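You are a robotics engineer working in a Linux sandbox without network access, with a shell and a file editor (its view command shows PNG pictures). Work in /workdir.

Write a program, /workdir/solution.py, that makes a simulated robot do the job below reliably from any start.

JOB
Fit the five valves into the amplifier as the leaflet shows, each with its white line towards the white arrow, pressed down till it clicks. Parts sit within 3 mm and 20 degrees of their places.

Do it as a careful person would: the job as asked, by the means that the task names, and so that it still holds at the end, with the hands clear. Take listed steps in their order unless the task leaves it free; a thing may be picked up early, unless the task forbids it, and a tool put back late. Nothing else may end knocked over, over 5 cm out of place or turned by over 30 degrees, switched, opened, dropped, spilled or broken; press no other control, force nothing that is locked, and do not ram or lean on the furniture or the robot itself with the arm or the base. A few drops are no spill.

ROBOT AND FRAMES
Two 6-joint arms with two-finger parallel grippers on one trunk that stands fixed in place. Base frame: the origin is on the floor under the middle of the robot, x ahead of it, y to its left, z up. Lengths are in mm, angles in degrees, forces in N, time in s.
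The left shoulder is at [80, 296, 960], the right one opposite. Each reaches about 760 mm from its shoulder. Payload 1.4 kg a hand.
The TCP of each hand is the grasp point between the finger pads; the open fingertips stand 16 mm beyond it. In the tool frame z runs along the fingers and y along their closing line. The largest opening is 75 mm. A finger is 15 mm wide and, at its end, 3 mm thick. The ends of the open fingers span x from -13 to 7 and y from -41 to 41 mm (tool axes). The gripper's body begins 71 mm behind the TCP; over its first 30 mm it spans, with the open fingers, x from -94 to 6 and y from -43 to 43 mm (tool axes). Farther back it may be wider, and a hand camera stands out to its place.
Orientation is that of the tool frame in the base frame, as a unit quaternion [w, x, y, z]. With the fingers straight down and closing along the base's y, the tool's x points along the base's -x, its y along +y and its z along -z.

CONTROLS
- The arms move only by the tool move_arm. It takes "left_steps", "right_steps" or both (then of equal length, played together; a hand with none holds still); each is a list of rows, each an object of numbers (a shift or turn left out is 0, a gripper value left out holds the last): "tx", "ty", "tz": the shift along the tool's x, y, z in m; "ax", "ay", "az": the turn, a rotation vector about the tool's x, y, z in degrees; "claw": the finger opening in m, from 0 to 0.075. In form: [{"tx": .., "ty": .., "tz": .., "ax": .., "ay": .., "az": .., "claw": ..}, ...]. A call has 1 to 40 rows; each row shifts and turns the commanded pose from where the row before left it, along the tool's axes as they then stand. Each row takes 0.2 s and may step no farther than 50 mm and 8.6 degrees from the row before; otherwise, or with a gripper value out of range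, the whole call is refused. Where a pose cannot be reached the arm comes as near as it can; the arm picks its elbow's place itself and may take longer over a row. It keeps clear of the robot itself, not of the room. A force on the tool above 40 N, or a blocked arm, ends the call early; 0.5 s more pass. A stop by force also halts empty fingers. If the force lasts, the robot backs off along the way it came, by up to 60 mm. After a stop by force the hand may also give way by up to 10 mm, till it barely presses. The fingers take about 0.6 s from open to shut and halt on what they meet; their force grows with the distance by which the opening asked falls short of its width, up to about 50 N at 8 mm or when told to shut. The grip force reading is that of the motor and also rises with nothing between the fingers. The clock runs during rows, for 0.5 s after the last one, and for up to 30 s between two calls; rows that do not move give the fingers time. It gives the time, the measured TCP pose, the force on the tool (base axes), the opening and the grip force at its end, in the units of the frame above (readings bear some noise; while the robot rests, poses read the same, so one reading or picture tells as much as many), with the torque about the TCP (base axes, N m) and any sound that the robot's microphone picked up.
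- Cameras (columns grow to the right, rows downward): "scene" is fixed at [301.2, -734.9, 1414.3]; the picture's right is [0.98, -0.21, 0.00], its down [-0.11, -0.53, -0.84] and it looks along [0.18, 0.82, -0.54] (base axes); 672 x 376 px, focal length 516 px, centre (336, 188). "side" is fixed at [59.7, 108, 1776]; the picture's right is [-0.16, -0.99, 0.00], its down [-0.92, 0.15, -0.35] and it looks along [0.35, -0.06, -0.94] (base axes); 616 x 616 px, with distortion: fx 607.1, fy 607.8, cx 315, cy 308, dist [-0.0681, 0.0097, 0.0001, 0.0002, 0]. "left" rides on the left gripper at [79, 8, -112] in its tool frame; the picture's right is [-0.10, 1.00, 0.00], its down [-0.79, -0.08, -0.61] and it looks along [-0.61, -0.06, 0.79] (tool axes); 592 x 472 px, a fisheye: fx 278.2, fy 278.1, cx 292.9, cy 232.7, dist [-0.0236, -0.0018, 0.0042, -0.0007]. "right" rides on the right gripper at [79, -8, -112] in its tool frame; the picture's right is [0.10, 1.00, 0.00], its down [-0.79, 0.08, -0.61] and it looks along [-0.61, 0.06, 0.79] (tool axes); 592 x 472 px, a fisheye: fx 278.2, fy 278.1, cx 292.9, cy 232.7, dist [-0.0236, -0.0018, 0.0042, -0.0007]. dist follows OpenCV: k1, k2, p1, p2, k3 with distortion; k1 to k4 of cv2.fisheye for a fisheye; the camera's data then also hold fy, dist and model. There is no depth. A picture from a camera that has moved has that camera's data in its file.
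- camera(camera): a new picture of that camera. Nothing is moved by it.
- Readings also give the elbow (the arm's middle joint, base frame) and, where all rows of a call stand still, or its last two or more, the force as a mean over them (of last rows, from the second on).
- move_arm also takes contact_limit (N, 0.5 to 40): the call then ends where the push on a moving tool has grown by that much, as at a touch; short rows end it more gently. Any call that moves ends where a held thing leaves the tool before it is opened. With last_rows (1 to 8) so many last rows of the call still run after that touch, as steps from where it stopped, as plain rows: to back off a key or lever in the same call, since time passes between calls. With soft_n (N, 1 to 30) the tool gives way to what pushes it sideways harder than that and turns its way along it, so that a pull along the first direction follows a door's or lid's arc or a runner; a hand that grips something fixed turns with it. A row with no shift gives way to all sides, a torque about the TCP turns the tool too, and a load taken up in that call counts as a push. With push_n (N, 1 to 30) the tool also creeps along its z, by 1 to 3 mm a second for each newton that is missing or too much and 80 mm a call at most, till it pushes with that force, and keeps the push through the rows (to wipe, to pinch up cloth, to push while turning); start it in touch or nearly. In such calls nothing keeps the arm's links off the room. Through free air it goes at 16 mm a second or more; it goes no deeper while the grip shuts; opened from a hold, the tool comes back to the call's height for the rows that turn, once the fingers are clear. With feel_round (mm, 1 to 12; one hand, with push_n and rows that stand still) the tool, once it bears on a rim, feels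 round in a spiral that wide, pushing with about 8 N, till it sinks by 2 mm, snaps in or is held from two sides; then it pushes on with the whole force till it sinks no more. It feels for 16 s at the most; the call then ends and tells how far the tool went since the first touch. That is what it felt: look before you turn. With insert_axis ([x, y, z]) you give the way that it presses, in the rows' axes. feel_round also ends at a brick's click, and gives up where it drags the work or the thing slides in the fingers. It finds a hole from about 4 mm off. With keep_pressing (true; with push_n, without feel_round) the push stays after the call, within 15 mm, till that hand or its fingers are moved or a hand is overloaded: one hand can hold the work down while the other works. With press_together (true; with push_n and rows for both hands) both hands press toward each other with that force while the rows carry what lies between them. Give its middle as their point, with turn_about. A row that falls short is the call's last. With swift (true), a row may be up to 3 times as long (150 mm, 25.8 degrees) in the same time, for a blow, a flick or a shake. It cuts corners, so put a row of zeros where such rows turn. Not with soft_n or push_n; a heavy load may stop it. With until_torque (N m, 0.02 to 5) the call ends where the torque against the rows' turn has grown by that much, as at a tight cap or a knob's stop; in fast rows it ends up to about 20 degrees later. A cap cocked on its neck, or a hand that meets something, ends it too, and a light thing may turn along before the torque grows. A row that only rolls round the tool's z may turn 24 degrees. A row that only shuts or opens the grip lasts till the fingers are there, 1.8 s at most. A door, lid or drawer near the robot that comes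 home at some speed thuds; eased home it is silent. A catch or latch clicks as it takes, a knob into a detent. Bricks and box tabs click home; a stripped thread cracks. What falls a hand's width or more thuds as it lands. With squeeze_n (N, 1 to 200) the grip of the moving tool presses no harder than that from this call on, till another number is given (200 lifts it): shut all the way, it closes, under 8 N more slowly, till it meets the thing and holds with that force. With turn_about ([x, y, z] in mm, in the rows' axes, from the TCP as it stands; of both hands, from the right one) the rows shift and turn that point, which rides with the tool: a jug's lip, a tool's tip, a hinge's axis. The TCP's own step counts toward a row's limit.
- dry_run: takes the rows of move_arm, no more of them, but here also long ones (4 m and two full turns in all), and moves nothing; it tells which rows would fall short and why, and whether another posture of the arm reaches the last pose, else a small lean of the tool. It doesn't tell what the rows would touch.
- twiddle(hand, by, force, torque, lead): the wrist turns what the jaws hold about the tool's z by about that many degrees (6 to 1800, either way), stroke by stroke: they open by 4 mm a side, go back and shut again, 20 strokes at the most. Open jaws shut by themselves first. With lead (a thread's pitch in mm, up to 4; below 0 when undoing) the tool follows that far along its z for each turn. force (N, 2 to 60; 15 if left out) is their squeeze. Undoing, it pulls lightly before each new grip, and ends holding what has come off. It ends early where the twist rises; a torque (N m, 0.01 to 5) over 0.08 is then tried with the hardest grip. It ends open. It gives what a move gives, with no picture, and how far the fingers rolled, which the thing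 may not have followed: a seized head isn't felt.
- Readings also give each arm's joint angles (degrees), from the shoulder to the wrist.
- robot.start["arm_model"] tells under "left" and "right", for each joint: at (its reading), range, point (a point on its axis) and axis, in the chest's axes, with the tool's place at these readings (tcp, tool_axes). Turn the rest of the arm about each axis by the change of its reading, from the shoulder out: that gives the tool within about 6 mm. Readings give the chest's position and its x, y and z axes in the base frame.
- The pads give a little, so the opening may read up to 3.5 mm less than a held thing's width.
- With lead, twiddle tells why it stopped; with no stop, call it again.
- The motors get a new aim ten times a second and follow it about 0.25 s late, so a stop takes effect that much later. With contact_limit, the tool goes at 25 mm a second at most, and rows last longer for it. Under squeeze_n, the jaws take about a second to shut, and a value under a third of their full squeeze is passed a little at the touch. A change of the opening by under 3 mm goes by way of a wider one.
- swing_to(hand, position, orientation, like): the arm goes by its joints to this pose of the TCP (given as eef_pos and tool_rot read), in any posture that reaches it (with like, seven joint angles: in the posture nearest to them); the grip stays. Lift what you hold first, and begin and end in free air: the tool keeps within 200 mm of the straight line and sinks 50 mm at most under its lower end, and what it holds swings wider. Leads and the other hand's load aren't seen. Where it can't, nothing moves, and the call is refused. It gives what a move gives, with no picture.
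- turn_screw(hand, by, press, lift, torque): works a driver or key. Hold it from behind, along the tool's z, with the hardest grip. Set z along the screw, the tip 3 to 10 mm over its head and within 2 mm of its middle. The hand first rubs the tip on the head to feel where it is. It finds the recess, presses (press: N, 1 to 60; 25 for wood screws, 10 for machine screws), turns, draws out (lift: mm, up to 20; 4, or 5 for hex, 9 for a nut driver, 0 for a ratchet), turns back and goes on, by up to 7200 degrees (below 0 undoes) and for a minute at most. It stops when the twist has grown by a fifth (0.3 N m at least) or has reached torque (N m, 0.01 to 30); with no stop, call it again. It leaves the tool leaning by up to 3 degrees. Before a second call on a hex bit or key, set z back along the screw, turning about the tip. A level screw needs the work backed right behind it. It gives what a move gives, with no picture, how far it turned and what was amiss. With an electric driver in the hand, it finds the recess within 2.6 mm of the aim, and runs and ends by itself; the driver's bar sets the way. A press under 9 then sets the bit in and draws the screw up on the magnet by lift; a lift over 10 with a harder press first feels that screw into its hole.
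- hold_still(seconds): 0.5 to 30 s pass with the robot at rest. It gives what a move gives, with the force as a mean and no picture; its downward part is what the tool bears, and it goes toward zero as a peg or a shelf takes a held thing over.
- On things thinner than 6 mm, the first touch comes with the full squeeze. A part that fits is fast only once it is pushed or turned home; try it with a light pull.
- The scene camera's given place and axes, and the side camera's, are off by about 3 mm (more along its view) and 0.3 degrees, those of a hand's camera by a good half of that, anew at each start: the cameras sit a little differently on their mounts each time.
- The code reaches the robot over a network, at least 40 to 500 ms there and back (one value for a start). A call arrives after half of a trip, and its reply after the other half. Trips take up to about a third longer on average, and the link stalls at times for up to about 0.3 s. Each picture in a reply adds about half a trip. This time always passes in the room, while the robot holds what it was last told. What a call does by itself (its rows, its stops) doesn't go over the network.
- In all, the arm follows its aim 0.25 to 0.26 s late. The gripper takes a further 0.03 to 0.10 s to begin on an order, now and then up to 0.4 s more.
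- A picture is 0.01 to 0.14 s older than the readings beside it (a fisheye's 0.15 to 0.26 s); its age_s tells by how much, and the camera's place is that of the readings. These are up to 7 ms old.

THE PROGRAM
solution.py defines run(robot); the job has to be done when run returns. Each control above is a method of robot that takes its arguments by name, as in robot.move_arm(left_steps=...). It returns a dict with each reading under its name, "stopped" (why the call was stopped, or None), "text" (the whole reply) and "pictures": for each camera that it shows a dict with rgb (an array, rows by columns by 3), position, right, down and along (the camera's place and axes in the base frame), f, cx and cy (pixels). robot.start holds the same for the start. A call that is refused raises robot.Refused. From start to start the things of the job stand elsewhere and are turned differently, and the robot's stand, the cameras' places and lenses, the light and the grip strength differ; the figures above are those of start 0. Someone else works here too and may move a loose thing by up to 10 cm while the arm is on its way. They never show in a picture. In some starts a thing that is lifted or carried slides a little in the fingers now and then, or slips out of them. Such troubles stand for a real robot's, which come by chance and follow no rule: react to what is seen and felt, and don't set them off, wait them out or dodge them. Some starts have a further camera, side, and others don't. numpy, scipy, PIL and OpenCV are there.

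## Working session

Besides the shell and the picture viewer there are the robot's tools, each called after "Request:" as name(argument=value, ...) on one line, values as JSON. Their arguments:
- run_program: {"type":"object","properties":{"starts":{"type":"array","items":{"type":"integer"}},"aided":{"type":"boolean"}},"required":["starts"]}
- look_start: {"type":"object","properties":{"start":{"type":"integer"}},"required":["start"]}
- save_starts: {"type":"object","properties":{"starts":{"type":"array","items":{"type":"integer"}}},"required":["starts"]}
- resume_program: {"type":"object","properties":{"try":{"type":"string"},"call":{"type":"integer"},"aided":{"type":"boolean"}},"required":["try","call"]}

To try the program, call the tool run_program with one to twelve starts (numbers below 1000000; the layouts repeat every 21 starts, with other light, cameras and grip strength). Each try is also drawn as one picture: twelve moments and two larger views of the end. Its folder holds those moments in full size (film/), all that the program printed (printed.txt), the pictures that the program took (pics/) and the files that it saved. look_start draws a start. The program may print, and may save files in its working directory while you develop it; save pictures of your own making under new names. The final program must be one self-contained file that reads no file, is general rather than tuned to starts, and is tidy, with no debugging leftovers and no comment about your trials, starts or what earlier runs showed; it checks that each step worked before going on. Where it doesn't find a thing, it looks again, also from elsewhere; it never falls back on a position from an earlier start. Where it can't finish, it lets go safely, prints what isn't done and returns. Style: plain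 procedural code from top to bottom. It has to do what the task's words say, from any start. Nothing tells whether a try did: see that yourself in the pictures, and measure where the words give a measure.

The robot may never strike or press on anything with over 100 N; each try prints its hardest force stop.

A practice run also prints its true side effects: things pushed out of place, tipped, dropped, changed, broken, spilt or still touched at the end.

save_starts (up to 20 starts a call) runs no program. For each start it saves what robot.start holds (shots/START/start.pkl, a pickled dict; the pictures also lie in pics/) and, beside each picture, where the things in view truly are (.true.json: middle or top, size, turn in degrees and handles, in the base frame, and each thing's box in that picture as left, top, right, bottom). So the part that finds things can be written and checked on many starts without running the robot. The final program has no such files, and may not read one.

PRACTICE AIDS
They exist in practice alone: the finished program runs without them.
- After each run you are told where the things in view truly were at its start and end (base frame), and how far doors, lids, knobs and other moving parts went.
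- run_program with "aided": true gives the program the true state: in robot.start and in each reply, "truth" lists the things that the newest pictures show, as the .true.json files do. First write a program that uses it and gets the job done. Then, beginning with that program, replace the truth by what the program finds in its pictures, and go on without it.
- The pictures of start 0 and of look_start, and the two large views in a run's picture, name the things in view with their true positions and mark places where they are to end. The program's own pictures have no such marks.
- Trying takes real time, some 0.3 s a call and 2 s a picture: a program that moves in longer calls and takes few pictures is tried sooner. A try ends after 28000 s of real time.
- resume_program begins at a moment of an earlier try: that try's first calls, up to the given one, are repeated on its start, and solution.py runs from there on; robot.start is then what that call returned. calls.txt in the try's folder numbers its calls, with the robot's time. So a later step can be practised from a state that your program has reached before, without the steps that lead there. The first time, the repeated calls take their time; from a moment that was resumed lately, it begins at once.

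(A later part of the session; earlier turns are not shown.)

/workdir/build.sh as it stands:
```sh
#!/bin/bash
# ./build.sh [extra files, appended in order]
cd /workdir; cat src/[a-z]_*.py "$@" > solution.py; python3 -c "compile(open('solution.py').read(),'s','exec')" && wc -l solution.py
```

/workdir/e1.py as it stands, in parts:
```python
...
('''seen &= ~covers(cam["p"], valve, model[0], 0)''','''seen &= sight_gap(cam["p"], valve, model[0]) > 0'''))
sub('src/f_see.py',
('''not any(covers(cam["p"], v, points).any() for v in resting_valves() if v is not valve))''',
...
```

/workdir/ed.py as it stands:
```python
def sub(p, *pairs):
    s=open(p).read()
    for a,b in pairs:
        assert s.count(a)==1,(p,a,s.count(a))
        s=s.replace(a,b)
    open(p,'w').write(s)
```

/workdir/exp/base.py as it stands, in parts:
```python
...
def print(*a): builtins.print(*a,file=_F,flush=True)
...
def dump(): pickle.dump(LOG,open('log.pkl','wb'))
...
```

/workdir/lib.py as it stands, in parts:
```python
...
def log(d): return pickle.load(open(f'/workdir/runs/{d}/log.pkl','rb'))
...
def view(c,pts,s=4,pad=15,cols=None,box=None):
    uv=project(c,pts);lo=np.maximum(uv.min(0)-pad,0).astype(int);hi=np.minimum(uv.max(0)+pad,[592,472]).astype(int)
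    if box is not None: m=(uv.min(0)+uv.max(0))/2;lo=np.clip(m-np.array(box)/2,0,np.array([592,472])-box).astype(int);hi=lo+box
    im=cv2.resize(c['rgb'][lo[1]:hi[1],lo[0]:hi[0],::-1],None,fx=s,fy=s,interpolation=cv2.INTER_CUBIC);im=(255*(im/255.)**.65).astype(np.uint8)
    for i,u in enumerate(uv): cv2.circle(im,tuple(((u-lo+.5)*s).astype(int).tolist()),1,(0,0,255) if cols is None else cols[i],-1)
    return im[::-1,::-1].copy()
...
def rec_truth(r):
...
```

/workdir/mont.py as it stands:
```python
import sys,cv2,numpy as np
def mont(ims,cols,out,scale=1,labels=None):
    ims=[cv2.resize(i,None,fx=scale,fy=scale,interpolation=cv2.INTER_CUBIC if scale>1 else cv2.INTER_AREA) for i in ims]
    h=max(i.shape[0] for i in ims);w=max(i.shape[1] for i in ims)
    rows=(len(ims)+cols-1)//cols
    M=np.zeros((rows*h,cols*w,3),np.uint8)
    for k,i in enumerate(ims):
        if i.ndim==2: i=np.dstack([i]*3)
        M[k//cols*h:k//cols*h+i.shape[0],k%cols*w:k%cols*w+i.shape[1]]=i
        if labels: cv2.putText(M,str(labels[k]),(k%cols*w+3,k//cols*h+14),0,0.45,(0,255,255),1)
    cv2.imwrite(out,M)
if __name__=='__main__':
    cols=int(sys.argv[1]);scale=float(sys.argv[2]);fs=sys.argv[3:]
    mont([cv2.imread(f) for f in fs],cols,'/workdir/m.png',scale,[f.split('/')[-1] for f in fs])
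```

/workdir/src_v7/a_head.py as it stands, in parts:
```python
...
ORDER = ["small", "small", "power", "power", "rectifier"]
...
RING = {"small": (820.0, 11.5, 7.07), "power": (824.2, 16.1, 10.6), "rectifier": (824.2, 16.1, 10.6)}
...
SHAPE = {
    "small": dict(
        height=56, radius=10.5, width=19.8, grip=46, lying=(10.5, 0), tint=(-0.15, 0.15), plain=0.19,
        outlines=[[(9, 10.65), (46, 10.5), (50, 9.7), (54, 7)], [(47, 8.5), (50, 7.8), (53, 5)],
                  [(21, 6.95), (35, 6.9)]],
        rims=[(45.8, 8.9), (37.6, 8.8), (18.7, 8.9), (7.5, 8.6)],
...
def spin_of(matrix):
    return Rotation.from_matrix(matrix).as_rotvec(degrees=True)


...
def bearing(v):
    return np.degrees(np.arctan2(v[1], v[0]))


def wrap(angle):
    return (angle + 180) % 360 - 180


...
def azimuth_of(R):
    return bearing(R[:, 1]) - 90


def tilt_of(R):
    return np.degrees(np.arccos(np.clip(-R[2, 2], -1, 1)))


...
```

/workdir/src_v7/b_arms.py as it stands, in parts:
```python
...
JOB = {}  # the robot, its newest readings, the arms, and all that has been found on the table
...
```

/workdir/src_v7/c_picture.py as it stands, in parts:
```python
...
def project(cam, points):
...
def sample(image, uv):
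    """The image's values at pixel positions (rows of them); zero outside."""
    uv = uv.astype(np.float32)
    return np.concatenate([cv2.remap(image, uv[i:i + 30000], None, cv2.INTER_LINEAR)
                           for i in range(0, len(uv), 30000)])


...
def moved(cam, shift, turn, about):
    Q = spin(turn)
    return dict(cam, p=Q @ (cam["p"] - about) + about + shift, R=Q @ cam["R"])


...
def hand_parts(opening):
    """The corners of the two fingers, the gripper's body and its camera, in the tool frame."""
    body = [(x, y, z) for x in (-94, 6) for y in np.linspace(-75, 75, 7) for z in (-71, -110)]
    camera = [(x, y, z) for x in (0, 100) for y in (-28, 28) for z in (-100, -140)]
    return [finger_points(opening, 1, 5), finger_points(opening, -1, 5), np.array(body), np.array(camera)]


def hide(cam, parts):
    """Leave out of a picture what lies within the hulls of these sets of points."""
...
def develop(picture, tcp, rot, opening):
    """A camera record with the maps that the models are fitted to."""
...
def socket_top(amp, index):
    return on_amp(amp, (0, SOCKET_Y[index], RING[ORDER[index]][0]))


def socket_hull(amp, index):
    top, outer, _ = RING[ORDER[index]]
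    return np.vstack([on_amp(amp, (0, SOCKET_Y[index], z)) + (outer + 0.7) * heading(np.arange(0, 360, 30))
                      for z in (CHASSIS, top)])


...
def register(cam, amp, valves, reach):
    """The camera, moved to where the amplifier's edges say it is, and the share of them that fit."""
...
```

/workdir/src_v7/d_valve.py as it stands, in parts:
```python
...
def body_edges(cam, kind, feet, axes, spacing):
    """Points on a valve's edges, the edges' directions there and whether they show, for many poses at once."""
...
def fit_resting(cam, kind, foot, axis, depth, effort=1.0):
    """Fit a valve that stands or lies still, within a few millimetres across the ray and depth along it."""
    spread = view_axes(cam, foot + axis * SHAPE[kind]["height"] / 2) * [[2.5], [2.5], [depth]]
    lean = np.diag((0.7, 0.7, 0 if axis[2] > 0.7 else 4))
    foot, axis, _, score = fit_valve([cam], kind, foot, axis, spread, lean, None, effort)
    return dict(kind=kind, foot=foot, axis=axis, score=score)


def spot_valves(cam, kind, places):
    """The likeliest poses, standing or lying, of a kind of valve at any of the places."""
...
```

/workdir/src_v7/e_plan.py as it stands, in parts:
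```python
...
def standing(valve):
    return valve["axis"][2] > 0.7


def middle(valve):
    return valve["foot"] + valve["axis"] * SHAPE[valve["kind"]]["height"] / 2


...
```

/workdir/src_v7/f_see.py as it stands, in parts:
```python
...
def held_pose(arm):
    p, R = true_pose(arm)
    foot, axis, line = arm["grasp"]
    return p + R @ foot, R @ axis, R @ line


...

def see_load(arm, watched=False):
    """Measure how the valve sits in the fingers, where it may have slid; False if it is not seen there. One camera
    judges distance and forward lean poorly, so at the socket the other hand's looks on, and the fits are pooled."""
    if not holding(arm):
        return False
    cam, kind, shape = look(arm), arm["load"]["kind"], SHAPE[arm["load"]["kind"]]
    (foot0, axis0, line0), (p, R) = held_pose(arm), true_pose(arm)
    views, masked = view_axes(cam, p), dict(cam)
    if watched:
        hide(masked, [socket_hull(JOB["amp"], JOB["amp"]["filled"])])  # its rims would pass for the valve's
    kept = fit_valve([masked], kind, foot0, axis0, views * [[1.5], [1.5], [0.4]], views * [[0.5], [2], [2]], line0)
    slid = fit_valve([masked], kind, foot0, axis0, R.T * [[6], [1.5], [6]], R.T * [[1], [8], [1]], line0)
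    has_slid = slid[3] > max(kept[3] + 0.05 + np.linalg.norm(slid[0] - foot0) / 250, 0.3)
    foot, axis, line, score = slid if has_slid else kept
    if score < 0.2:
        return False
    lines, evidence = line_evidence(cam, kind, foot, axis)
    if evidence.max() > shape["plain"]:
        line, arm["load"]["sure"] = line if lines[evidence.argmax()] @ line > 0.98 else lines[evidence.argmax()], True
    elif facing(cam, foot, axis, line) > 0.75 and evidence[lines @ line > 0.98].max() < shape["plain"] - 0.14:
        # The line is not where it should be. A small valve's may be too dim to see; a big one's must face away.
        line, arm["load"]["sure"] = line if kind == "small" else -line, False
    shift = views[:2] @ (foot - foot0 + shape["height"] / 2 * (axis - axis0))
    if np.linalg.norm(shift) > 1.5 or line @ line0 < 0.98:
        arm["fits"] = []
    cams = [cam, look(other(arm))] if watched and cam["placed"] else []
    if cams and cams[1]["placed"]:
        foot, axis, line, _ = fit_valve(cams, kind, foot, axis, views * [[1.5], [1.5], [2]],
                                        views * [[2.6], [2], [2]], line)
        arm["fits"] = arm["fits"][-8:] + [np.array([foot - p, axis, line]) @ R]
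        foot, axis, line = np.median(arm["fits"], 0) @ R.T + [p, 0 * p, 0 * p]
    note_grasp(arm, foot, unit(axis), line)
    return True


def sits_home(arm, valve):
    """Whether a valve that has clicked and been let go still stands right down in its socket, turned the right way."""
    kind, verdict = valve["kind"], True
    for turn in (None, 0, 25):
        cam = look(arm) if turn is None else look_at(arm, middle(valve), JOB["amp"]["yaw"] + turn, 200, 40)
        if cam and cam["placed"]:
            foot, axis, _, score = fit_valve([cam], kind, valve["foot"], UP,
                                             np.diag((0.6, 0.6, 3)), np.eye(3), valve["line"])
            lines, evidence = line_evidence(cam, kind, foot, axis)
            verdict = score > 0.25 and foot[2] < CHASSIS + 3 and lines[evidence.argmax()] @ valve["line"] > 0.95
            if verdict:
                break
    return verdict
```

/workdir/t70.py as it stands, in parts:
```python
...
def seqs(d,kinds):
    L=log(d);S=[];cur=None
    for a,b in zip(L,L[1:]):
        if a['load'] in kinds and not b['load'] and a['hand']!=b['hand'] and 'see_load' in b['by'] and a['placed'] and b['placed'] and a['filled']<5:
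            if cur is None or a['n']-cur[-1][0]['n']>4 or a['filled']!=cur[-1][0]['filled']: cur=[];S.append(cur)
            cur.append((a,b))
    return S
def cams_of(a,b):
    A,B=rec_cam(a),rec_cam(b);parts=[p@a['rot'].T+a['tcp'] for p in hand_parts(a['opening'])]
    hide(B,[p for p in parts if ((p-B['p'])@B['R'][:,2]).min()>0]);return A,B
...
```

View /workdir/m.png

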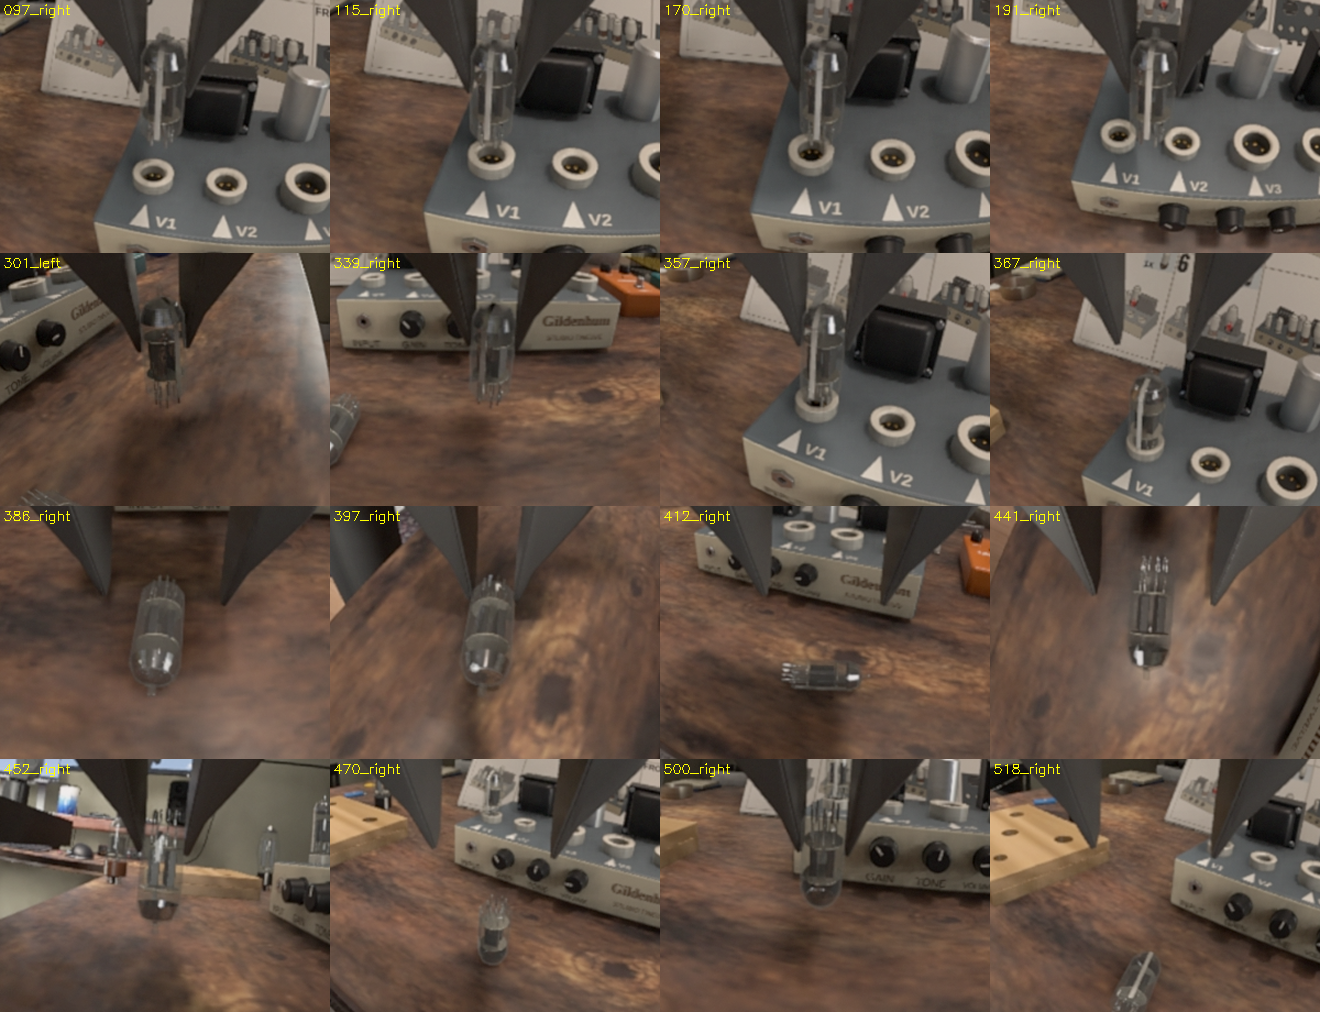

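```bash
cd /workdir && cat > t91.py <<'EOF'
import glob,sys,cv2,numpy as np
from mont import mont
d=sys.argv[1];ims=[];lab=[]
have=sorted(int(f.split('/')[-1].split('_')[0]) for f in glob.glob(f'runs/{d}/pics/*.png'))
for n in map(int,sys.argv[2:]):
    n=min(have,key=lambda k:abs(k-n));f=glob.glob(f'runs/{d}/pics/{n:03d}_*.png')[0]
    im=cv2.imread(f)[::-1,::-1]
    im=im[205:365,235:365] if 'right' in f else im[235:395,215:345]
    im=(255*(im/255.)**.75).astype(np.uint8);ims.append(cv2.resize(im,None,fx=1.6,fy=1.6,interpolation=cv2.INTER_CUBIC));lab.append(f.split('/')[-1][:-4])
mont(ims,6,'m.png',labels=lab)
EOF
python3 t91.py 032_start259 110 111 115 116 123 124 131 132 149 150 153 154 170 171 178 179 184 185
```

```text
(no output)
```

View /workdir/m.png

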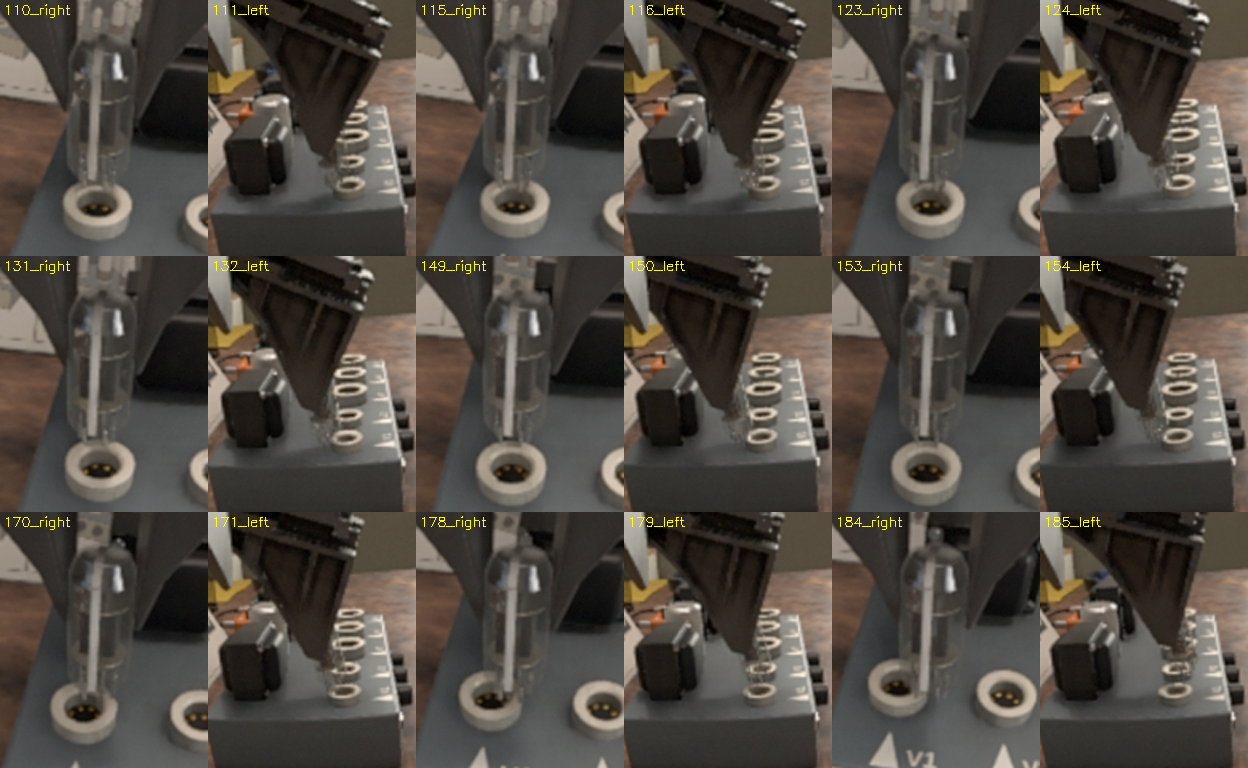

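```bash
cd /workdir && cat > exp/stop1.py <<'EOF'

_survey0, _fill0 = survey, fill_socket
def survey():
    _TRUTH['surveys'] = _TRUTH.get('surveys', 0) + 1
    _survey0()
    if _TRUTH['surveys'] > 1: raise RuntimeError('enough')
def fill_socket(index):
    if index > 1: raise RuntimeError('enough')
    return _fill0(index)
EOF
./build.sh exp/dbg.py exp/stop1.py
```

```text
1611 solution.py
```

Request:
run_program(starts=[259], aided=true)

```text
start 259: the program ran to its end; ended at 413 s after 191 calls; force stops 0; side effects: none; picture: runs/033_start259/film.png
truly, at the start (base frame, mm): small preamp valve middle [397.0, 117.0, 809.0], turned -65.0 degrees; small preamp valve middle [397.0, 227.0, 809.0], turned -120.0 degrees; brown based power valve middle [326.0, 117.0, 803.0], turned -40.0 degrees; brown based power valve middle [388.0, 305.0, 803.0], turned 160.0 degrees; tall rectifier valve middle [563.0, 195.0, 814.0], turned -19.0 degrees; valve rack middle [442.0, 175.0, 774.0], turned -90.0 degrees; valve amplifier middle [550.0, -150.0, 815.0], turned -90.0 degrees; memory stick middle [595.0, 335.0, 764.0], turned 70.0 degrees; computer mouse middle [147.0, 593.0, 783.0], turned 8.0 degrees; mouse button middle [135.0, 616.0, 794.0], slid to -0.0 (shut 0.0, open 1.0); scroll wheel middle [147.0, 629.0, 786.0], turned to 0.0 degrees (shut 0.0, open 360.0)
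truly, at the end (base frame, mm): small preamp valve middle [527.0, -50.0, 841.0], turned -90.0 degrees; small preamp valve middle [527.0, -92.0, 841.0], turned -91.0 degrees; brown based power valve middle [326.0, 117.0, 803.0], turned -40.0 degrees; brown based power valve middle [388.0, 305.0, 803.0], turned 160.0 degrees; tall rectifier valve middle [563.0, 195.0, 814.0], turned -19.0 degrees; valve amplifier middle [550.0, -150.0, 815.0], turned -90.0 degrees; valve rack middle [442.0, 175.0, 774.0], turned -90.0 degrees; amplifier leaflet middle [775.0, -90.0, 893.0], turned -90.0 degrees; drive pedal footswitch middle [594.0, -365.0, 806.0], slid to -0.0 (shut 0.0, open 2.0); drive gain knob middle [666.0, -348.0, 803.0], turned to 135.0 degrees (shut 0.0, open 270.0); memory stick middle [595.0, 335.0, 764.0], turned 70.0 degrees; drive pedal middle [630.0, -365.0, 778.0], turned -90.0 degrees; drive tone knob middle [666.0, -382.0, 803.0], turned to 135.0 degrees (shut 0.0, open 270.0); patch lead plug middle [699.0, -381.0, 778.0], turned -90.0 degrees; guitar pick middle [755.0, 319.0, 764.0], turned 0.0 degrees; pick tin middle [770.0, 320.0, 772.0], turned 0.0 degrees
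truly, parts that move: mouse button slides from 0 (shut) to 1 (open) mm: -0 at the start, -0 to -0 on the way, -0 at the end; scroll wheel turns from 0 (shut) to 360 (open) degrees: 0 at the start, 0 to 0 on the way, 0 at the end; drive pedal footswitch slides from 0 (shut) to 2 (open) mm: -0 at the start, -0 to -0 on the way, -0 at the end; drive gain knob turns from 0 (shut) to 270 (open) degrees: 135 at the start, 135 to 135 on the way, 135 at the end; drive tone knob turns from 0 (shut) to 270 (open) degrees: 135 at the start, 135 to 135 on the way, 135 at the end; echo pedal footswitch slides from 0 (shut) to 2 (open) mm: -0 at the start, -0 to -0 on the way, -0 at the end; echo time knob turns from 0 (shut) to 270 (open) degrees: 135 at the start, 135 to 135 on the way, 135 at the end; echo mix knob turns from 0 (shut) to 270 (open) degrees: 135 at the start, 135 to 135 on the way, 135 at the end
Traceback (most recent call last):
  File "solution.py", line 1599, in run
    try: _run(_Spy(robot))
         ~~~~^^^^^^^^^^^^^
  File "solution.py", line 1498, in run
    if not fill_socket(index):
           ~~~~~~~~~~~^^^^^^^
  File "solution.py", line 1566, in _f
    try: r = g(*a, **k)
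             ~^^^^^^^^^
  File "solution.py", line 1610, in fill_socket
    if index > 1: raise RuntimeError('enough')
                  ^^^^^^^^^^^^^^^^^^^^^^^^^^^^
RuntimeError: enough
```

```bash
cd /workdir && cp solution_v7_final.py solution.py; sed -n '16,62p' runs/033_start259/log.txt | grep -v ' pic ' | sed -E 's/array|np\.(int|float)64//g; s/ +/ /g' | cut -c1-190
```

```text
 91.7 advance ('small', ([385.5, 123.4, 783.5])) 0
 91.7 inspect left ('small', ([385.5, 123.4, 783.5])) -28.5
 129.2 see sm [388.1 121.5 779.7] [-0.6 0.4] [0.53] True err [-1.6 1.1 -1.3] tilt 0 z 781 dyaw 5
 129.2 see po [316.5 121.8 761. ] [0.4 0.5] [0.56] False err [-1.6 1.7 1.5] tilt 0 z 760 dyaw 26
 129.2 see sm [388.2 230.1 778.8] [ 0.1 -0.3] [0.53] True err [-1.1 -0.7 -2.2] tilt 0 z 781 dyaw -6
 129.2 plan ('small', ([388.1, 121.5, 779.7])) ..
 129.2 plan -> [1.0, 'right', 'az30/t30', None]
 129.2 inspect right ('small', ([388.1, 121.5, 779.7])) 30.0
 149.1 see sm [392.8 120.1 782.7] [ 0.6 -0.2] [0.44] True err [ 3.6 -0.6 1.7] tilt 0 z 781 dyaw -1
 149.1 see po [320.2 119.1 764.5] [-0.2 -0.3] [0.55] True err [ 1.6 -1.6 5. ] tilt 0 z 760 dyaw 0
 149.1 see sm [393.7 233.5 781.5] [-0.3 -0.5] [0.46] True err [4.3 2.7 0.5] tilt 0 z 781 dyaw -6
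 149.1 plan ('small', ([392.8, 120.1, 782.7])) ..
 149.1 plan -> [0.9, 'right', 'az30/t30', None]
 149.1 pick_up right ('small', ([392.8, 120.1, 782.7])) az30/t30
 159.4 see sm [392. 120.3 783.3] [-0.3 0. ] [0.46] True err [ 2.4 -0.3 2.3] tilt 0 z 781 dyaw 1
 163.7 see sm [392.7 120.9 785. ] [ 0.1 -0.1] [0.49] True err [3.2 0.2 4. ] tilt 0 z 781 dyaw -1
 167.7 see sm [391.8 121.9 784.8] [-0. -0.2] [0.52] True err [2.3 1.2 3.8] tilt 0 z 781 dyaw -1
 171.5 see sm [390.8 122.4 784.2] [ 0.1 -0.2] [0.51] True err [1.4 1.7 3.2] tilt 0 z 781 dyaw -1
 179.5 load [-129.3 163.8 -7.2] ax [0.2 1.2] ln 26 [0.54, 0.54] g [19. 0.7 37.5] w 19.6 err [2.4 0.6 4.8] tilt 1 z 808 dyaw 2
 179.5 plan_staging right ..
 179.5 plan_staging -> [9.3, '[ 415.2 -136.3 760. ]', '[-1. 0.1 0. ]']
 179.5 plan_insert right 0
 179.5 plan_insert -> [0.6, '[-1. -0. 0.]']
 179.5 insert right 0 [-1. -0. 0.]
 192.1 land right [520.1 -46.2 820. ] [-1. -0. 0.]
 192.1 load [ 0.2 -2.9 17.9] ax [ 2.3 -0.1] ln -2 [0.44, 0.44, 0.25] g [21.3 -0. 40.6] w 19.6 err [ 3.6 0.1 -2.1] tilt 0 z 840 dyaw 0
 198.8 load [-0.7 -1.4 6.3] ax [-0. -0.] ln 0 [0.44, 0.44, 0.31] g [21.8 0.1 40. ] w 19.6 err [ 2.6 0.5 -1.7] tilt 2 z 828 dyaw -1
 202.9 load [0.7 0.4 2. ] ax [-0.7 -0.1] ln 0 [0.45, 0.44, 0.28] g [22.1 -0. 39.5] w 19.6 err [ 1.6 0.3 -2. ] tilt 3 z 823 dyaw -1
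 207.0 load [ 1.1 1.6 -0.1] ax [-0.8 -0.3] ln 1 [0.44, 0.44, 0.27] g [22.2 -0. 39.1] w 19.6 err [ 1. 0.4 -1.1] tilt 3 z 821 dyaw 0
 207.0 press_home right [520.1 -46.2 820. ] [-1. -0. 0.]
 210.6 press 1 bend 3 [-0.6 -0.2 -3.1] [-0.2 -0.4 0.8] [-5.2, -3.7, 2.1]
```

```bash
cd /workdir && cat > t92.py <<'EOF'
from lib import *
import json,os
L=log('033_start259');REL={}
def axes(j):
    u,_,v=np.linalg.svd(np.array([j['right'],j['down'],j['along']],float).T);return u@v
for r in L:
    p,R=r['read'];REL[r['hand']]=((np.array(r['pic']['position'])-p)@R,R.T@axes(r['pic']))
amp=dict(L[20]['amp'],filled=0);seat=socket_top(amp,0)
F=sorted(glob.glob('runs/032_start259/pics/*.json'),key=lambda f:int(os.path.basename(f).split('_')[0]))
def load(n,opening=None):
    f=[f for f in F if int(os.path.basename(f).split('_')[0])==n][0];h=f.split('_')[-1][:-5];j=json.load(open(f));j['rgb']=cv2.imread(f[:-4]+'png')[...,::-1].copy()
    R=axes(j)@REL[h][1].T;p=np.array(j['position'])-R@REL[h][0]
    c=develop(j,p,R,opening or (19.6 if h=='right' else 75));c.update(rgb=j['rgb'],rot=R,hand=h);return c
if __name__=='__main__':
  for f in F:
    n=int(os.path.basename(f).split('_')[0])
    if 95<n<186:
        c=load(n);g,q=register(c,amp,[],35 if c['hand']=='right' else 60);R=g['R']@c['R'].T@c['rot']
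        if c['hand']=='right': print(n,'r q%.2f'%q,g['tcp']-c['tcp'],spin_of(g['R']@c['R'].T),'tcp-seat',g['tcp']-seat,'az %.0f tilt %.0f'%(azimuth_of(R),tilt_of(R)))
        elif n<104 or n>178: print(n,'l q%.2f'%q,g['tcp']-c['tcp'],spin_of(g['R']@c['R'].T),'eye-seat',g['p']-seat)
  print([(r['hand'][0],(r['p'] if r['hand']=='left' else r['tcp'])-seat,round(tilt_of(r['rot']))) for r in L if 'land' in r['by'] or 'see_load' in r['by']][1:9])
EOF
OMP_NUM_THREADS=1 python3 t92.py | sed -E 's/ +/ /g; s/array//g'
```

```text
96 l q0.56 [-3.9 -0.3 -5.6] [ 0.1 0.8 -0.5] eye-seat [-13.8 277.6 133.9]
97 r q0.80 [-6.1 -1.5 -3.6] [ 2.1 2.8 -1.3] tcp-seat [ 0.1 -3.1 67.6] az 5 tilt 29
98 l q0.53 [-4. -4.1 -8.7] [-0.2 0.8 -0.4] eye-seat [-14.4 273.8 129.7]
101 r q0.77 [-6.1 -2.1 -4.6] [ 2. 2.8 -1.4] tcp-seat [ 5.1 -1.2 50.9] az 4 tilt 27
102 l q0.43 [ -4.4 -6.3 -10.2] [-0.5 0.6 -0.4] eye-seat [-15.2 271.9 126.9]
106 r q0.75 [-6.5 -0.9 -4.5] [ 2.1 2.8 -1.3] tcp-seat [ 7.3 1.7 45.2] az 4 tilt 27
110 r q0.77 [-6. -1.8 -4.4] [ 2. 2.8 -1.5] tcp-seat [11. 2.7 44.2] az 4 tilt 27
115 r q0.75 [-6.1 -1.2 -4.2] [ 1.9 2.7 -1.4] tcp-seat [10.8 3.1 43. ] az 4 tilt 28
119 r q0.76 [-7.3 1.2 -4.4] [ 2.1 2.8 -1.2] tcp-seat [11.9 3.6 43.2] az 1 tilt 25
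123 r q0.76 [-7.2 0.8 -2.7] [ 2.1 2.6 -1.3] tcp-seat [12.9 2.2 43.2] az 1 tilt 24
127 r q0.78 [-7.2 1.1 -2.7] [ 2.1 2.7 -1.3] tcp-seat [14.8 2.8 42.8] az 1 tilt 25
131 r q0.75 [-7. 1. -2.9] [ 2.1 2.6 -1.3] tcp-seat [16. 2.8 42.7] az 1 tilt 25
136 r q0.77 [-6.7 1.1 -2.4] [ 2.1 2.5 -1.3] tcp-seat [16. 2.4 42.7] az 1 tilt 25
140 r q0.69 [-6.7 0.8 -2.5] [ 2.1 2.6 -1.5] tcp-seat [18.3 1.9 42.4] az -0 tilt 22
144 r q0.75 [-7. 1.1 -2.1] [ 2.1 2.6 -1.5] tcp-seat [18.8 1.5 42.2] az -0 tilt 22
149 r q0.76 [-6.5 1. -1.9] [ 2. 2.6 -1.6] tcp-seat [20.7 0.8 42. ] az -1 tilt 20
153 r q0.77 [-5.8 -0.1 -1.9] [ 2.1 2.5 -1.8] tcp-seat [20.7 0.4 41.9] az -1 tilt 20
157 r q0.73 [-5.8 -0.1 -1.4] [ 1.9 2.4 -1.9] tcp-seat [16.5 -1.5 42.5] az -0 tilt 20
162 r q0.73 [-6. 0.3 -1.5] [ 2. 2.5 -1.8] tcp-seat [16.4 -1.9 42.5] az 0 tilt 20
166 r q0.75 [-5.4 -0.6 -1.7] [ 2. 2.4 -1.9] tcp-seat [16.4 -2.2 42.7] az 0 tilt 19
170 r q0.74 [-5.7 -0.6 -3. ] [ 2. 2.5 -1.9] tcp-seat [13.7 -3.7 43.1] az 0 tilt 19
175 r q0.74 [-4.8 -1.3 -1.3] [ 2. 2.4 -2. ] tcp-seat [12.5 -4.4 43. ] az 0 tilt 19
178 r q0.75 [-6.4 0.1 -2.1] [ 2. 2.6 -1.8] tcp-seat [ 7.5 -7.1 46. ] az 0 tilt 18
179 l q0.52 [ -4.8 -7. -10. ] [-0.4 0.7 -0.2] eye-seat [-17.2 271.1 121.4]
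181 r q0.76 [-6.4 0.3 -2.3] [ 2. 2.7 -1.9] tcp-seat [ 2.1 -10.2 46.7] az 0 tilt 16
182 l q0.45 [-3.9 -5.4 -8.8] [-0.2 1. -0.3] eye-seat [-16. 272.7 122.9]
184 r q0.74 [-7.1 0.6 -3.2] [ 2. 2.8 -1.8] tcp-seat [ 0.6 -11. 49.3] az 0 tilt 16
185 l q0.46 [-3.4 -5.4 -8.6] [-0.2 1.1 -0.5] eye-seat [-15.1 272.7 123.1]
[('r', ([-0.8, -3.4, 63.8]), 29), ('l', ([-11.2, 271.3, 127.1]), 50), ('r', ([-2.7, -1.8, 51.9]), 31), ('l', ([-13.4, 269.7, 125.4]), 50), ('r', ([-1.3, -0.1, 47.2]), 32), ('l', ([-13.9, 270.4, 125.8]), 50), ('r', ([-0.5, 1. , 44.8]), 32), ('l', ([-14.6, 272.2, 127.3]), 50)]
```

```bash
cd /workdir && cat t73.py
```

```text
from t70 import *
import lib
G=vars(lib)
def work(arg):
    d,kinds,pools,mx=arg;out=[]
    for S in seqs(d,kinds):
        arms={n:dict(hand='x',grasp=S[0][0]['grasp'],fits=[],load=dict(kind=S[0][0]['load'],sure=True)) for n in pools}
        for i,(a,b) in enumerate(S[:mx]):
            T=[v for v in rec_truth(a) if v['kind']==a['load']]
            if not T: continue
            v=min(T,key=lambda v:np.linalg.norm(v['centre']-a['tcp']));cams=cams_of(a,b);row={}
            G.update(holding=lambda arm:True,look=lambda arm:cams[arm is None],other=lambda arm:None,true_pose=lambda arm:(a['tcp'],a['rot']));JOB['amp']=a['amp']
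            for n in pools:
                G['POOL']=n;arm=arms[n]
                if i==0 and held_pose(arm)[2]@v['line']<0: f,ax,l=arm['grasp'];arm['grasp']=(f,ax,-l)
                ok=see_load(arm,True);F,A,Ln=held_pose(arm)
                row[n]=[*(F+A*SHAPE[a['load']]['height']/2-v['centre']),np.degrees(np.arccos(A[2]))-v['tilt'],len(arm['fits'])<=1 and i>0,wrap(bearing(Ln)-bearing(v['line'])),ok,arm['load']['sure']]
            out.append(dict(d=d,n=a['n'],i=i,k=a['load'],gap=v['centre'][2]-SHAPE[a['load']]['height']/2-RING[a['load']][0],row=row))
    return out
def rep(R,pools):
    np.set_printoptions(precision=2)
    for n in pools:
        A=np.array([r['row'][n] for r in R if r['gap']<10],float);e=np.linalg.norm(A[:,:3]-np.median(A[:,:3],0),axis=1)
        print(n,len(A),'med',np.median(A[:,:4],0),'pct',np.percentile(e,(50,90,97)),'>3:',(e>3).sum(),'tilt rms %.1f'%np.sqrt((A[:,3]**2).mean()),'resets',int(A[:,4].sum()),'line rms %.1f max %.0f'%(A[:,5].std(),abs(A[:,5]).max()),'fail',int((A[:,6]==0).sum()),'unsure',int((A[:,7]==0).sum()))
        print('  ',[(r['d'][-3:],r['n'],r['i'],round(r['gap']),round(x,1),round(y[5])) for r,x,y in zip([r for r in R if r['gap']<10],e,A) if x>2.7 or abs(y[5])>8 or not y[6] or not y[7]][:30])
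if __name__=='__main__':
    P=Pool(2);D=sorted(os.listdir('runs'))
    R=sum(P.map(work,[(d,('small',),(4,8),22) for d in D if d[:3] in('026','028')],1),[]);rep(R,(4,8))
    R=sum(P.map(work,[(d,('power','rectifier'),(8,),10) for d in D if d[:3] in('026',)],1),[]);rep(R,(8,))
```

```bash
cd /workdir && cat t70.py | head -30; cat > t93.py <<'EOF'
from t92 import *
import lib
G=vars(lib)
def placed(n,prior=None):
    c=load(n);g,q=register(c,amp,[],35);R=g['R']@c['R'].T@c['rot'];return dict(g,rot=R,placed=True,q=q)
N=[int(os.path.basename(f).split('_')[0]) for f in F];N=[n for n in N if 96<n<186]
def pairs():
    P=[]
    for a,b in zip(N[::2],N[1::2]):
        A,B=placed(a),placed(b)
        hide(B,[part@A['rot'].T+A['tcp'] for part in hand_parts(19.6)]);P.append((a,A,B))
    return P
def replay(P,show=True):
    g0=[r for r in L if r['load']][1]['grasp'];arm=dict(hand='x',grasp=g0,fits=[],load=dict(kind='small',sure=True));JOB['amp']=amp;out=[]
    for n,A,B in P:
        G.update(holding=lambda arm:True,look=lambda arm:(A,B)[arm is None],other=lambda arm:None,true_pose=lambda arm:(A['tcp'],A['rot']))
        see_load(arm,True);f,a,l=held_pose(arm);out.append((f,a,l))
        if show: print(n,'foot',f-seat,'ax',np.degrees(a[:2]),'g',arm['grasp'][0],len(arm['fits']))
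    return out
if __name__=='__main__':
    P=pairs();pickle.dump(P,open('t93.pkl','wb'));O=replay(P[:12]);ims=[]
    for (n,A,B),(f,a,l) in list(zip(P,O))[:12:2]:
        pts=body_edges(B,'small',f[None],a[None],3)[0][0];cl=sample(B['clear'],project(B,pts)[None])[0]
        ims.append(view(B,pts,s=4,box=np.array([52,70]),cols=[(0,0,255) if x>.5 else (255,0,0) for x in cl]))
    mont(ims,6,'m.png')
EOF
OMP_NUM_THREADS=1 python3 t93.py | sed -E 's/ +/ /g'
```

```text
from lib import *
from multiprocessing import Pool
import os
def seqs(d,kinds):
    L=log(d);S=[];cur=None
    for a,b in zip(L,L[1:]):
        if a['load'] in kinds and not b['load'] and a['hand']!=b['hand'] and 'see_load' in b['by'] and a['placed'] and b['placed'] and a['filled']<5:
            if cur is None or a['n']-cur[-1][0]['n']>4 or a['filled']!=cur[-1][0]['filled']: cur=[];S.append(cur)
            cur.append((a,b))
    return S
def cams_of(a,b):
    A,B=rec_cam(a),rec_cam(b);parts=[p@a['rot'].T+a['tcp'] for p in hand_parts(a['opening'])]
    hide(B,[p for p in parts if ((p-B['p'])@B['R'][:,2]).min()>0]);return A,B
def masked(cams,a):
    M=[dict(c) for c in cams]
    for c in M: hide(c,[socket_hull(a['amp'],a['filled'])])
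    return M
def fits(cams,k,f,ax,l,a,free=2):
    V=view_axes(cams[0],a['tcp']);return fit_valve(cams,k,f,ax,V*[[1.5],[1.5],[free]],V*[[1.3*free],[2],[2]],l)
def slide(cams,k,f,ax,l,a):
    x,y,z=a['rot'].T;return fit_valve(cams,k,f,ax,np.array([6*x,1.5*y,6*z]),np.array([x,8*y,z]),l)
def step(var,st,cams,M,a):
    k=a['load'];f,ax,l=st['g'];f=a['tcp']+a['rot']@f;ax=a['rot']@ax;l=a['rot']@l
    kc=M if var['mk'] else cams
    kept=fits(kc,k,f,ax,l,a);ref=kept[3]
    sl=slide(M if var['ms'] else cams,k,f,ax,l,a)
    if var['ms']!=var['mk']: ref=fit_valve(M,k,kept[0],kept[1],np.eye(3)*.5,np.eye(3)*.5,kept[2],.25)[3]
    s=sl[3]>max(ref+var['margin'],.3)
    F,A,Ln,sc=sl if s else kept
    st['n']=1 if s else min(st['n']+1,var['cap']);w=1/st['n']
97 foot [-5.3 -3.3 27.2] ax [ 1.7 -0.2] g [24.5 -0. 32.7] 1
101 foot [-3. -2.3 12.9] ax [1.1 0.7] g [24.6 0.1 30.1] 2
106 foot [-1.7 0.7 8.5] ax [-1.5 0.4] g [24.8 -0. 28.5] 3
110 foot [1.8 1.6 7.8] ax [-2.8 0.7] g [25.1 -0. 28. ] 4
115 foot [1.1 2. 6.9] ax [-3.7 0.3] g [25.4 -0. 27.5] 5
119 foot [-0.3 3.3 8.6] ax [-1.6 -0.1] g [25.6 0.1 26.3] 6
123 foot [-0.1 1.8 9.6] ax [-2.1 -0.2] g [25.8 0.1 25.1] 7
127 foot [1.9 2.7 9.2] ax [-2.8 -0.6] g [25.9 0.1 24.9] 8
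131 foot [2.8 2.7 9.3] ax [-3. -0.7] g [26.1 0.1 24.7] 9
136 foot [2.6 2.4 9.9] ax [-5.5 -0.9] g [26.1 0.2 23.9] 9
140 foot [ 1.7 2.1 14.1] ax [-3.6 -0.8] g [26.1 0.2 19.9] 9
144 foot [ 2.1 1.8 14.3] ax [-3.6 -0.9] g [26.1 0.2 19.5] 9
```

View /workdir/m.png

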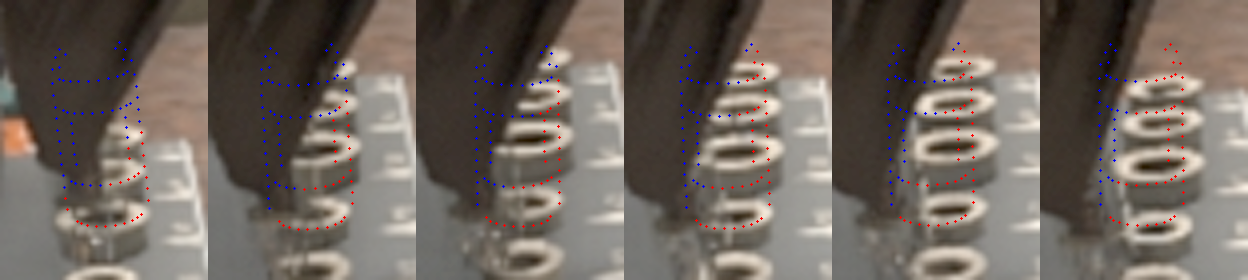

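```bash
cd /workdir && cat > t94.py <<'EOF'
from t70 import *
import lib,inspect as I
G=vars(lib)
SRC=open('src/f_see.py').read();SRC=SRC[SRC.index('def see_load'):SRC.index('def sits_home')]
SRC=SRC.replace('''    if cams and cams[1]["placed"]:
''','''    if cams and cams[1]["placed"]:
        cams=[dict(c) for c in cams];k=JOB["amp"]["filled"]
        if VAR in "BD": hide(cams[1],[socket_hull(JOB["amp"],i) for i in range(k+1,5)])
        if VAR in "C": hide(cams[1],[socket_hull(JOB["amp"],i) for i in range(k,5)])
        if VAR in "D": hide(cams[0],[socket_hull(JOB["amp"],i) for i in range(k+1,5)])
''');exec(SRC,G);see_load=G['see_load']
def work(arg):
    d,kinds,pools,mx=arg;out=[]
    for S in seqs(d,kinds):
        arms={n:dict(hand='x',grasp=S[0][0]['grasp'],fits=[],load=dict(kind=S[0][0]['load'],sure=True)) for n in pools}
        for i,(a,b) in enumerate(S[:mx]):
            T=[v for v in rec_truth(a) if v['kind']==a['load']]
            if not T: continue
            v=min(T,key=lambda v:np.linalg.norm(v['centre']-a['tcp']));cams=cams_of(a,b);row={}
            G.update(holding=lambda arm:True,look=lambda arm:cams[arm is None],other=lambda arm:None,true_pose=lambda arm:(a['tcp'],a['rot']));JOB['amp']=a['amp']
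            for n in pools:
                G['VAR']=n;arm=arms[n]
                if i==0 and held_pose(arm)[2]@v['line']<0: f,ax,l=arm['grasp'];arm['grasp']=(f,ax,-l)
                ok=see_load(arm,True);F,A,Ln=held_pose(arm)
                row[n]=[*(F+A*SHAPE[a['load']]['height']/2-v['centre']),np.degrees(np.arccos(A[2]))-v['tilt'],len(arm['fits'])<=1 and i>0,wrap(bearing(Ln)-bearing(v['line'])),ok,arm['load']['sure']]
            out.append(dict(d=d,n=a['n'],i=i,k=a['load'],gap=v['centre'][2]-SHAPE[a['load']]['height']/2-RING[a['load']][0],row=row,waz=bearing(a['tcp']-b['p']),az=azimuth_of(a['rot'])))
    return out
def rep(R,pools):
    np.set_printoptions(precision=2)
    for lab,sel in (('all',lambda r:True),('along',lambda r:abs(r['waz'])>68)):
      for n in pools:
        A=np.array([r['row'][n] for r in R if r['gap']<10 and sel(r)],float);e=np.linalg.norm(A[:,:3]-np.median(A[:,:3],0),axis=1)
        print(lab,n,len(A),'med',np.median(A[:,:4],0),'pct',np.percentile(e,(50,90,97,100)),'>3:',(e>3).sum(),'tilt rms %.1f'%np.sqrt((A[:,3]**2).mean()))
if __name__=='__main__':
    import t93
    P93=pickle.load(open('t93.pkl','rb'));t93.see_load=see_load
    for v in 'ABCD':
        G['VAR']=v;O=t93.replay(P93[:9],False);print(v,[str(((f-A['tcp'])@A['rot'])[::2]) for (f,a,l),(n,A,B) in zip(O,P93)][::2])
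    P=Pool(2);D=sorted(os.listdir('runs'))
    R=sum(P.map(work,[(d,('small',),'ABC',8) for d in D if d[:3] in('026','028','029','030','031','033')],1),[]);pickle.dump(R,open('t94.pkl','wb'));rep(R,'ABC')
    print(np.histogram([abs(r['waz']) for r in R if r['i']==0],np.arange(0,121,10))[0],np.histogram([abs(wrap(r['waz']-r['az'])) for r in R if r['i']==0],np.arange(0,121,10))[0])
EOF
time OMP_NUM_THREADS=1 python3 t94.py
```

```text
A ['[24.5 32.7]', '[24.8 28.5]', '[25.4 27.5]', '[25.8 25.1]', '[26.1 24.7]']
B ['[21.2 38.6]', '[21.3 37. ]', '[21.3 37.6]', '[21.2 37.6]', '[21.2 37.6]']
C ['[21.2 38.6]', '[21.3 37. ]', '[21.3 38.6]', '[21.2 38. ]', '[21.2 37.7]']
D ['[21.2 38.6]', '[21.3 37. ]', '[21.3 37.6]', '[21.2 37.6]', '[21.2 37.6]']
Still running in the background as job /tmp/bash_jobs.1000/3b2de02979bd (pid 11262).
```

```bash
tail -n 8 /tmp/bash_jobs.1000/3b2de02979bd/stdout; cat /tmp/bash_jobs.1000/3b2de02979bd/stderr
```

```text
D ['[21.2 38.6]', '[21.3 37. ]', '[21.3 37.6]', '[21.2 37.6]', '[21.2 37.6]']
all A 266 med [ 0.71  0.05 -0.5  -0.42] pct [0.82 1.74 2.35 4.52] >3: 7 tilt rms 1.3
all B 266 med [ 0.59  0.03 -0.44 -0.29] pct [0.81 1.46 1.78 4.65] >3: 3 tilt rms 1.2
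all C 266 med [ 0.58  0.03 -0.43 -0.29] pct [0.81 1.44 1.75 3.3 ] >3: 1 tilt rms 1.2
along A 103 med [ 0.47  0.03 -0.53 -0.08] pct [0.94 2.01 3.83 4.75] >3: 7 tilt rms 1.1
along B 103 med [ 0.47  0.06 -0.5   0.05] pct [0.88 1.63 1.89 4.76] >3: 3 tilt rms 0.9
along C 103 med [ 0.45  0.09 -0.49  0.02] pct [0.87 1.57 1.84 3.42] >3: 1 tilt rms 0.9
[ 0  0  2  2 16 20 18 12 15  0  0  0] [ 0  0  0  0  1 12 12 27  3 29  1  0]

real	9m54.401s
user	16m57.711s
sys	1m41.811s
```

```bash
cd /workdir && python3 - <<'EOF'
from ed import sub
sub('src/f_see.py',('''    if watched:
        hide(masked, [socket_hull(JOB["amp"], JOB["amp"]["filled"])])  # its rims would pass for the valve's
''','''    rings = [socket_hull(JOB["amp"], i) for i in range(JOB["amp"]["filled"], len(ORDER))]
    if watched:
        hide(masked, rings[:1])  # the rims of empty sockets would pass for the valve's
'''),('''    if cams and cams[1]["placed"]:
''','''    if cams and cams[1]["placed"]:
        hide(cams[1], rings)
'''))
EOF
cat > t95.py <<'EOF'
from t92 import *
import lib
rack=L[20]['rack'];JOB.update(amp=dict(amp,filled=1),rack=rack)
OFF={h:[r for r in L if r['hand']==h and r['placed']][2] for h in ('left','right')}
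def posed(n,opening=75):
    c=load(n,opening);r=OFF[c['hand']];p,R=r['read']
    c=dict(moved(c,r['tcp']-p,spin_of(r['rot']@R.T),c['tcp']),tcp=c['tcp']+r['tcp']-p)
    g,q=register(c,JOB['amp'],[],35)
    return g if q>.55 and g['share']>.5 else c
def find(c):
    G=np.mgrid[300:480:4,-330:120:4].reshape(2,-1).T.astype(float);G=G[np.linalg.norm(G-c['p'][:2],axis=1)<330]
    S=[v for v in spot_valves(c,'small',G) if not standing(v)]
    return max(S,key=lambda v:v['score']) if S else None
if __name__=='__main__':
    ims=[];out=[]
    for n in (373,378,382,386,412,417,421,441,518,822,826,830):
        n=min((int(os.path.basename(f).split('_')[0]) for f in F),key=lambda k:abs(k-n));c=posed(n);v=find(c)
        if not v: print(n,None);continue
        a=fit_resting(c,'small',v['foot'],v['axis'],4);b=fit_resting(c,'small',v['foot']+55*v['axis'],-v['axis'],4);out.append((n,c,a,b))
        print(n,c['hand'],middle(a),'dist %.0f'%np.linalg.norm(middle(a)-c['p']),'%.0f'%bearing(a['axis']),'%.2f flipped %.2f'%(a['score'],b['score']))
        ims.append(view(c,np.array([a['foot']+z*a['axis'] for z in (-4,60,61,62)]),s=2,box=np.array([104,120])))
    pickle.dump(out,open('t95.pkl','wb'));mont(ims,6,'m.png')
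EOF
OMP_NUM_THREADS=1 python3 t95.py
```

```text
373 right [376.2 -51.8 772.4] dist 216 176 0.45 flipped 0.41
377 right [377.4 -48.4 772.3] dist 163 175 0.53 flipped 0.45
383 right [376.9 -47.9 773.4] dist 139 175 0.56 flipped 0.46
386 right [376.5 -47.9 772.7] dist 135 175 0.56 flipped 0.46
412 None
417 right [ 382.3 -216.5  767.4] dist 184 -71 0.40 flipped 0.32
420 right [ 382.3 -216.4  768. ] dist 167 -71 0.47 flipped 0.36
441 right [ 382.5 -216.4  768.9] dist 152 -72 0.49 flipped 0.37
518 right [382.1 -68.7 774.2] dist 198 23 0.43 flipped 0.41
822 right [381.2 -69.8 775.4] dist 203 21 0.46 flipped 0.45
826 right [381.5 -68.9 776.2] dist 146 -158 0.47 flipped 0.46
829 right [392.8 -64.1 775.1] dist 144 22 0.43 flipped 0.48
```

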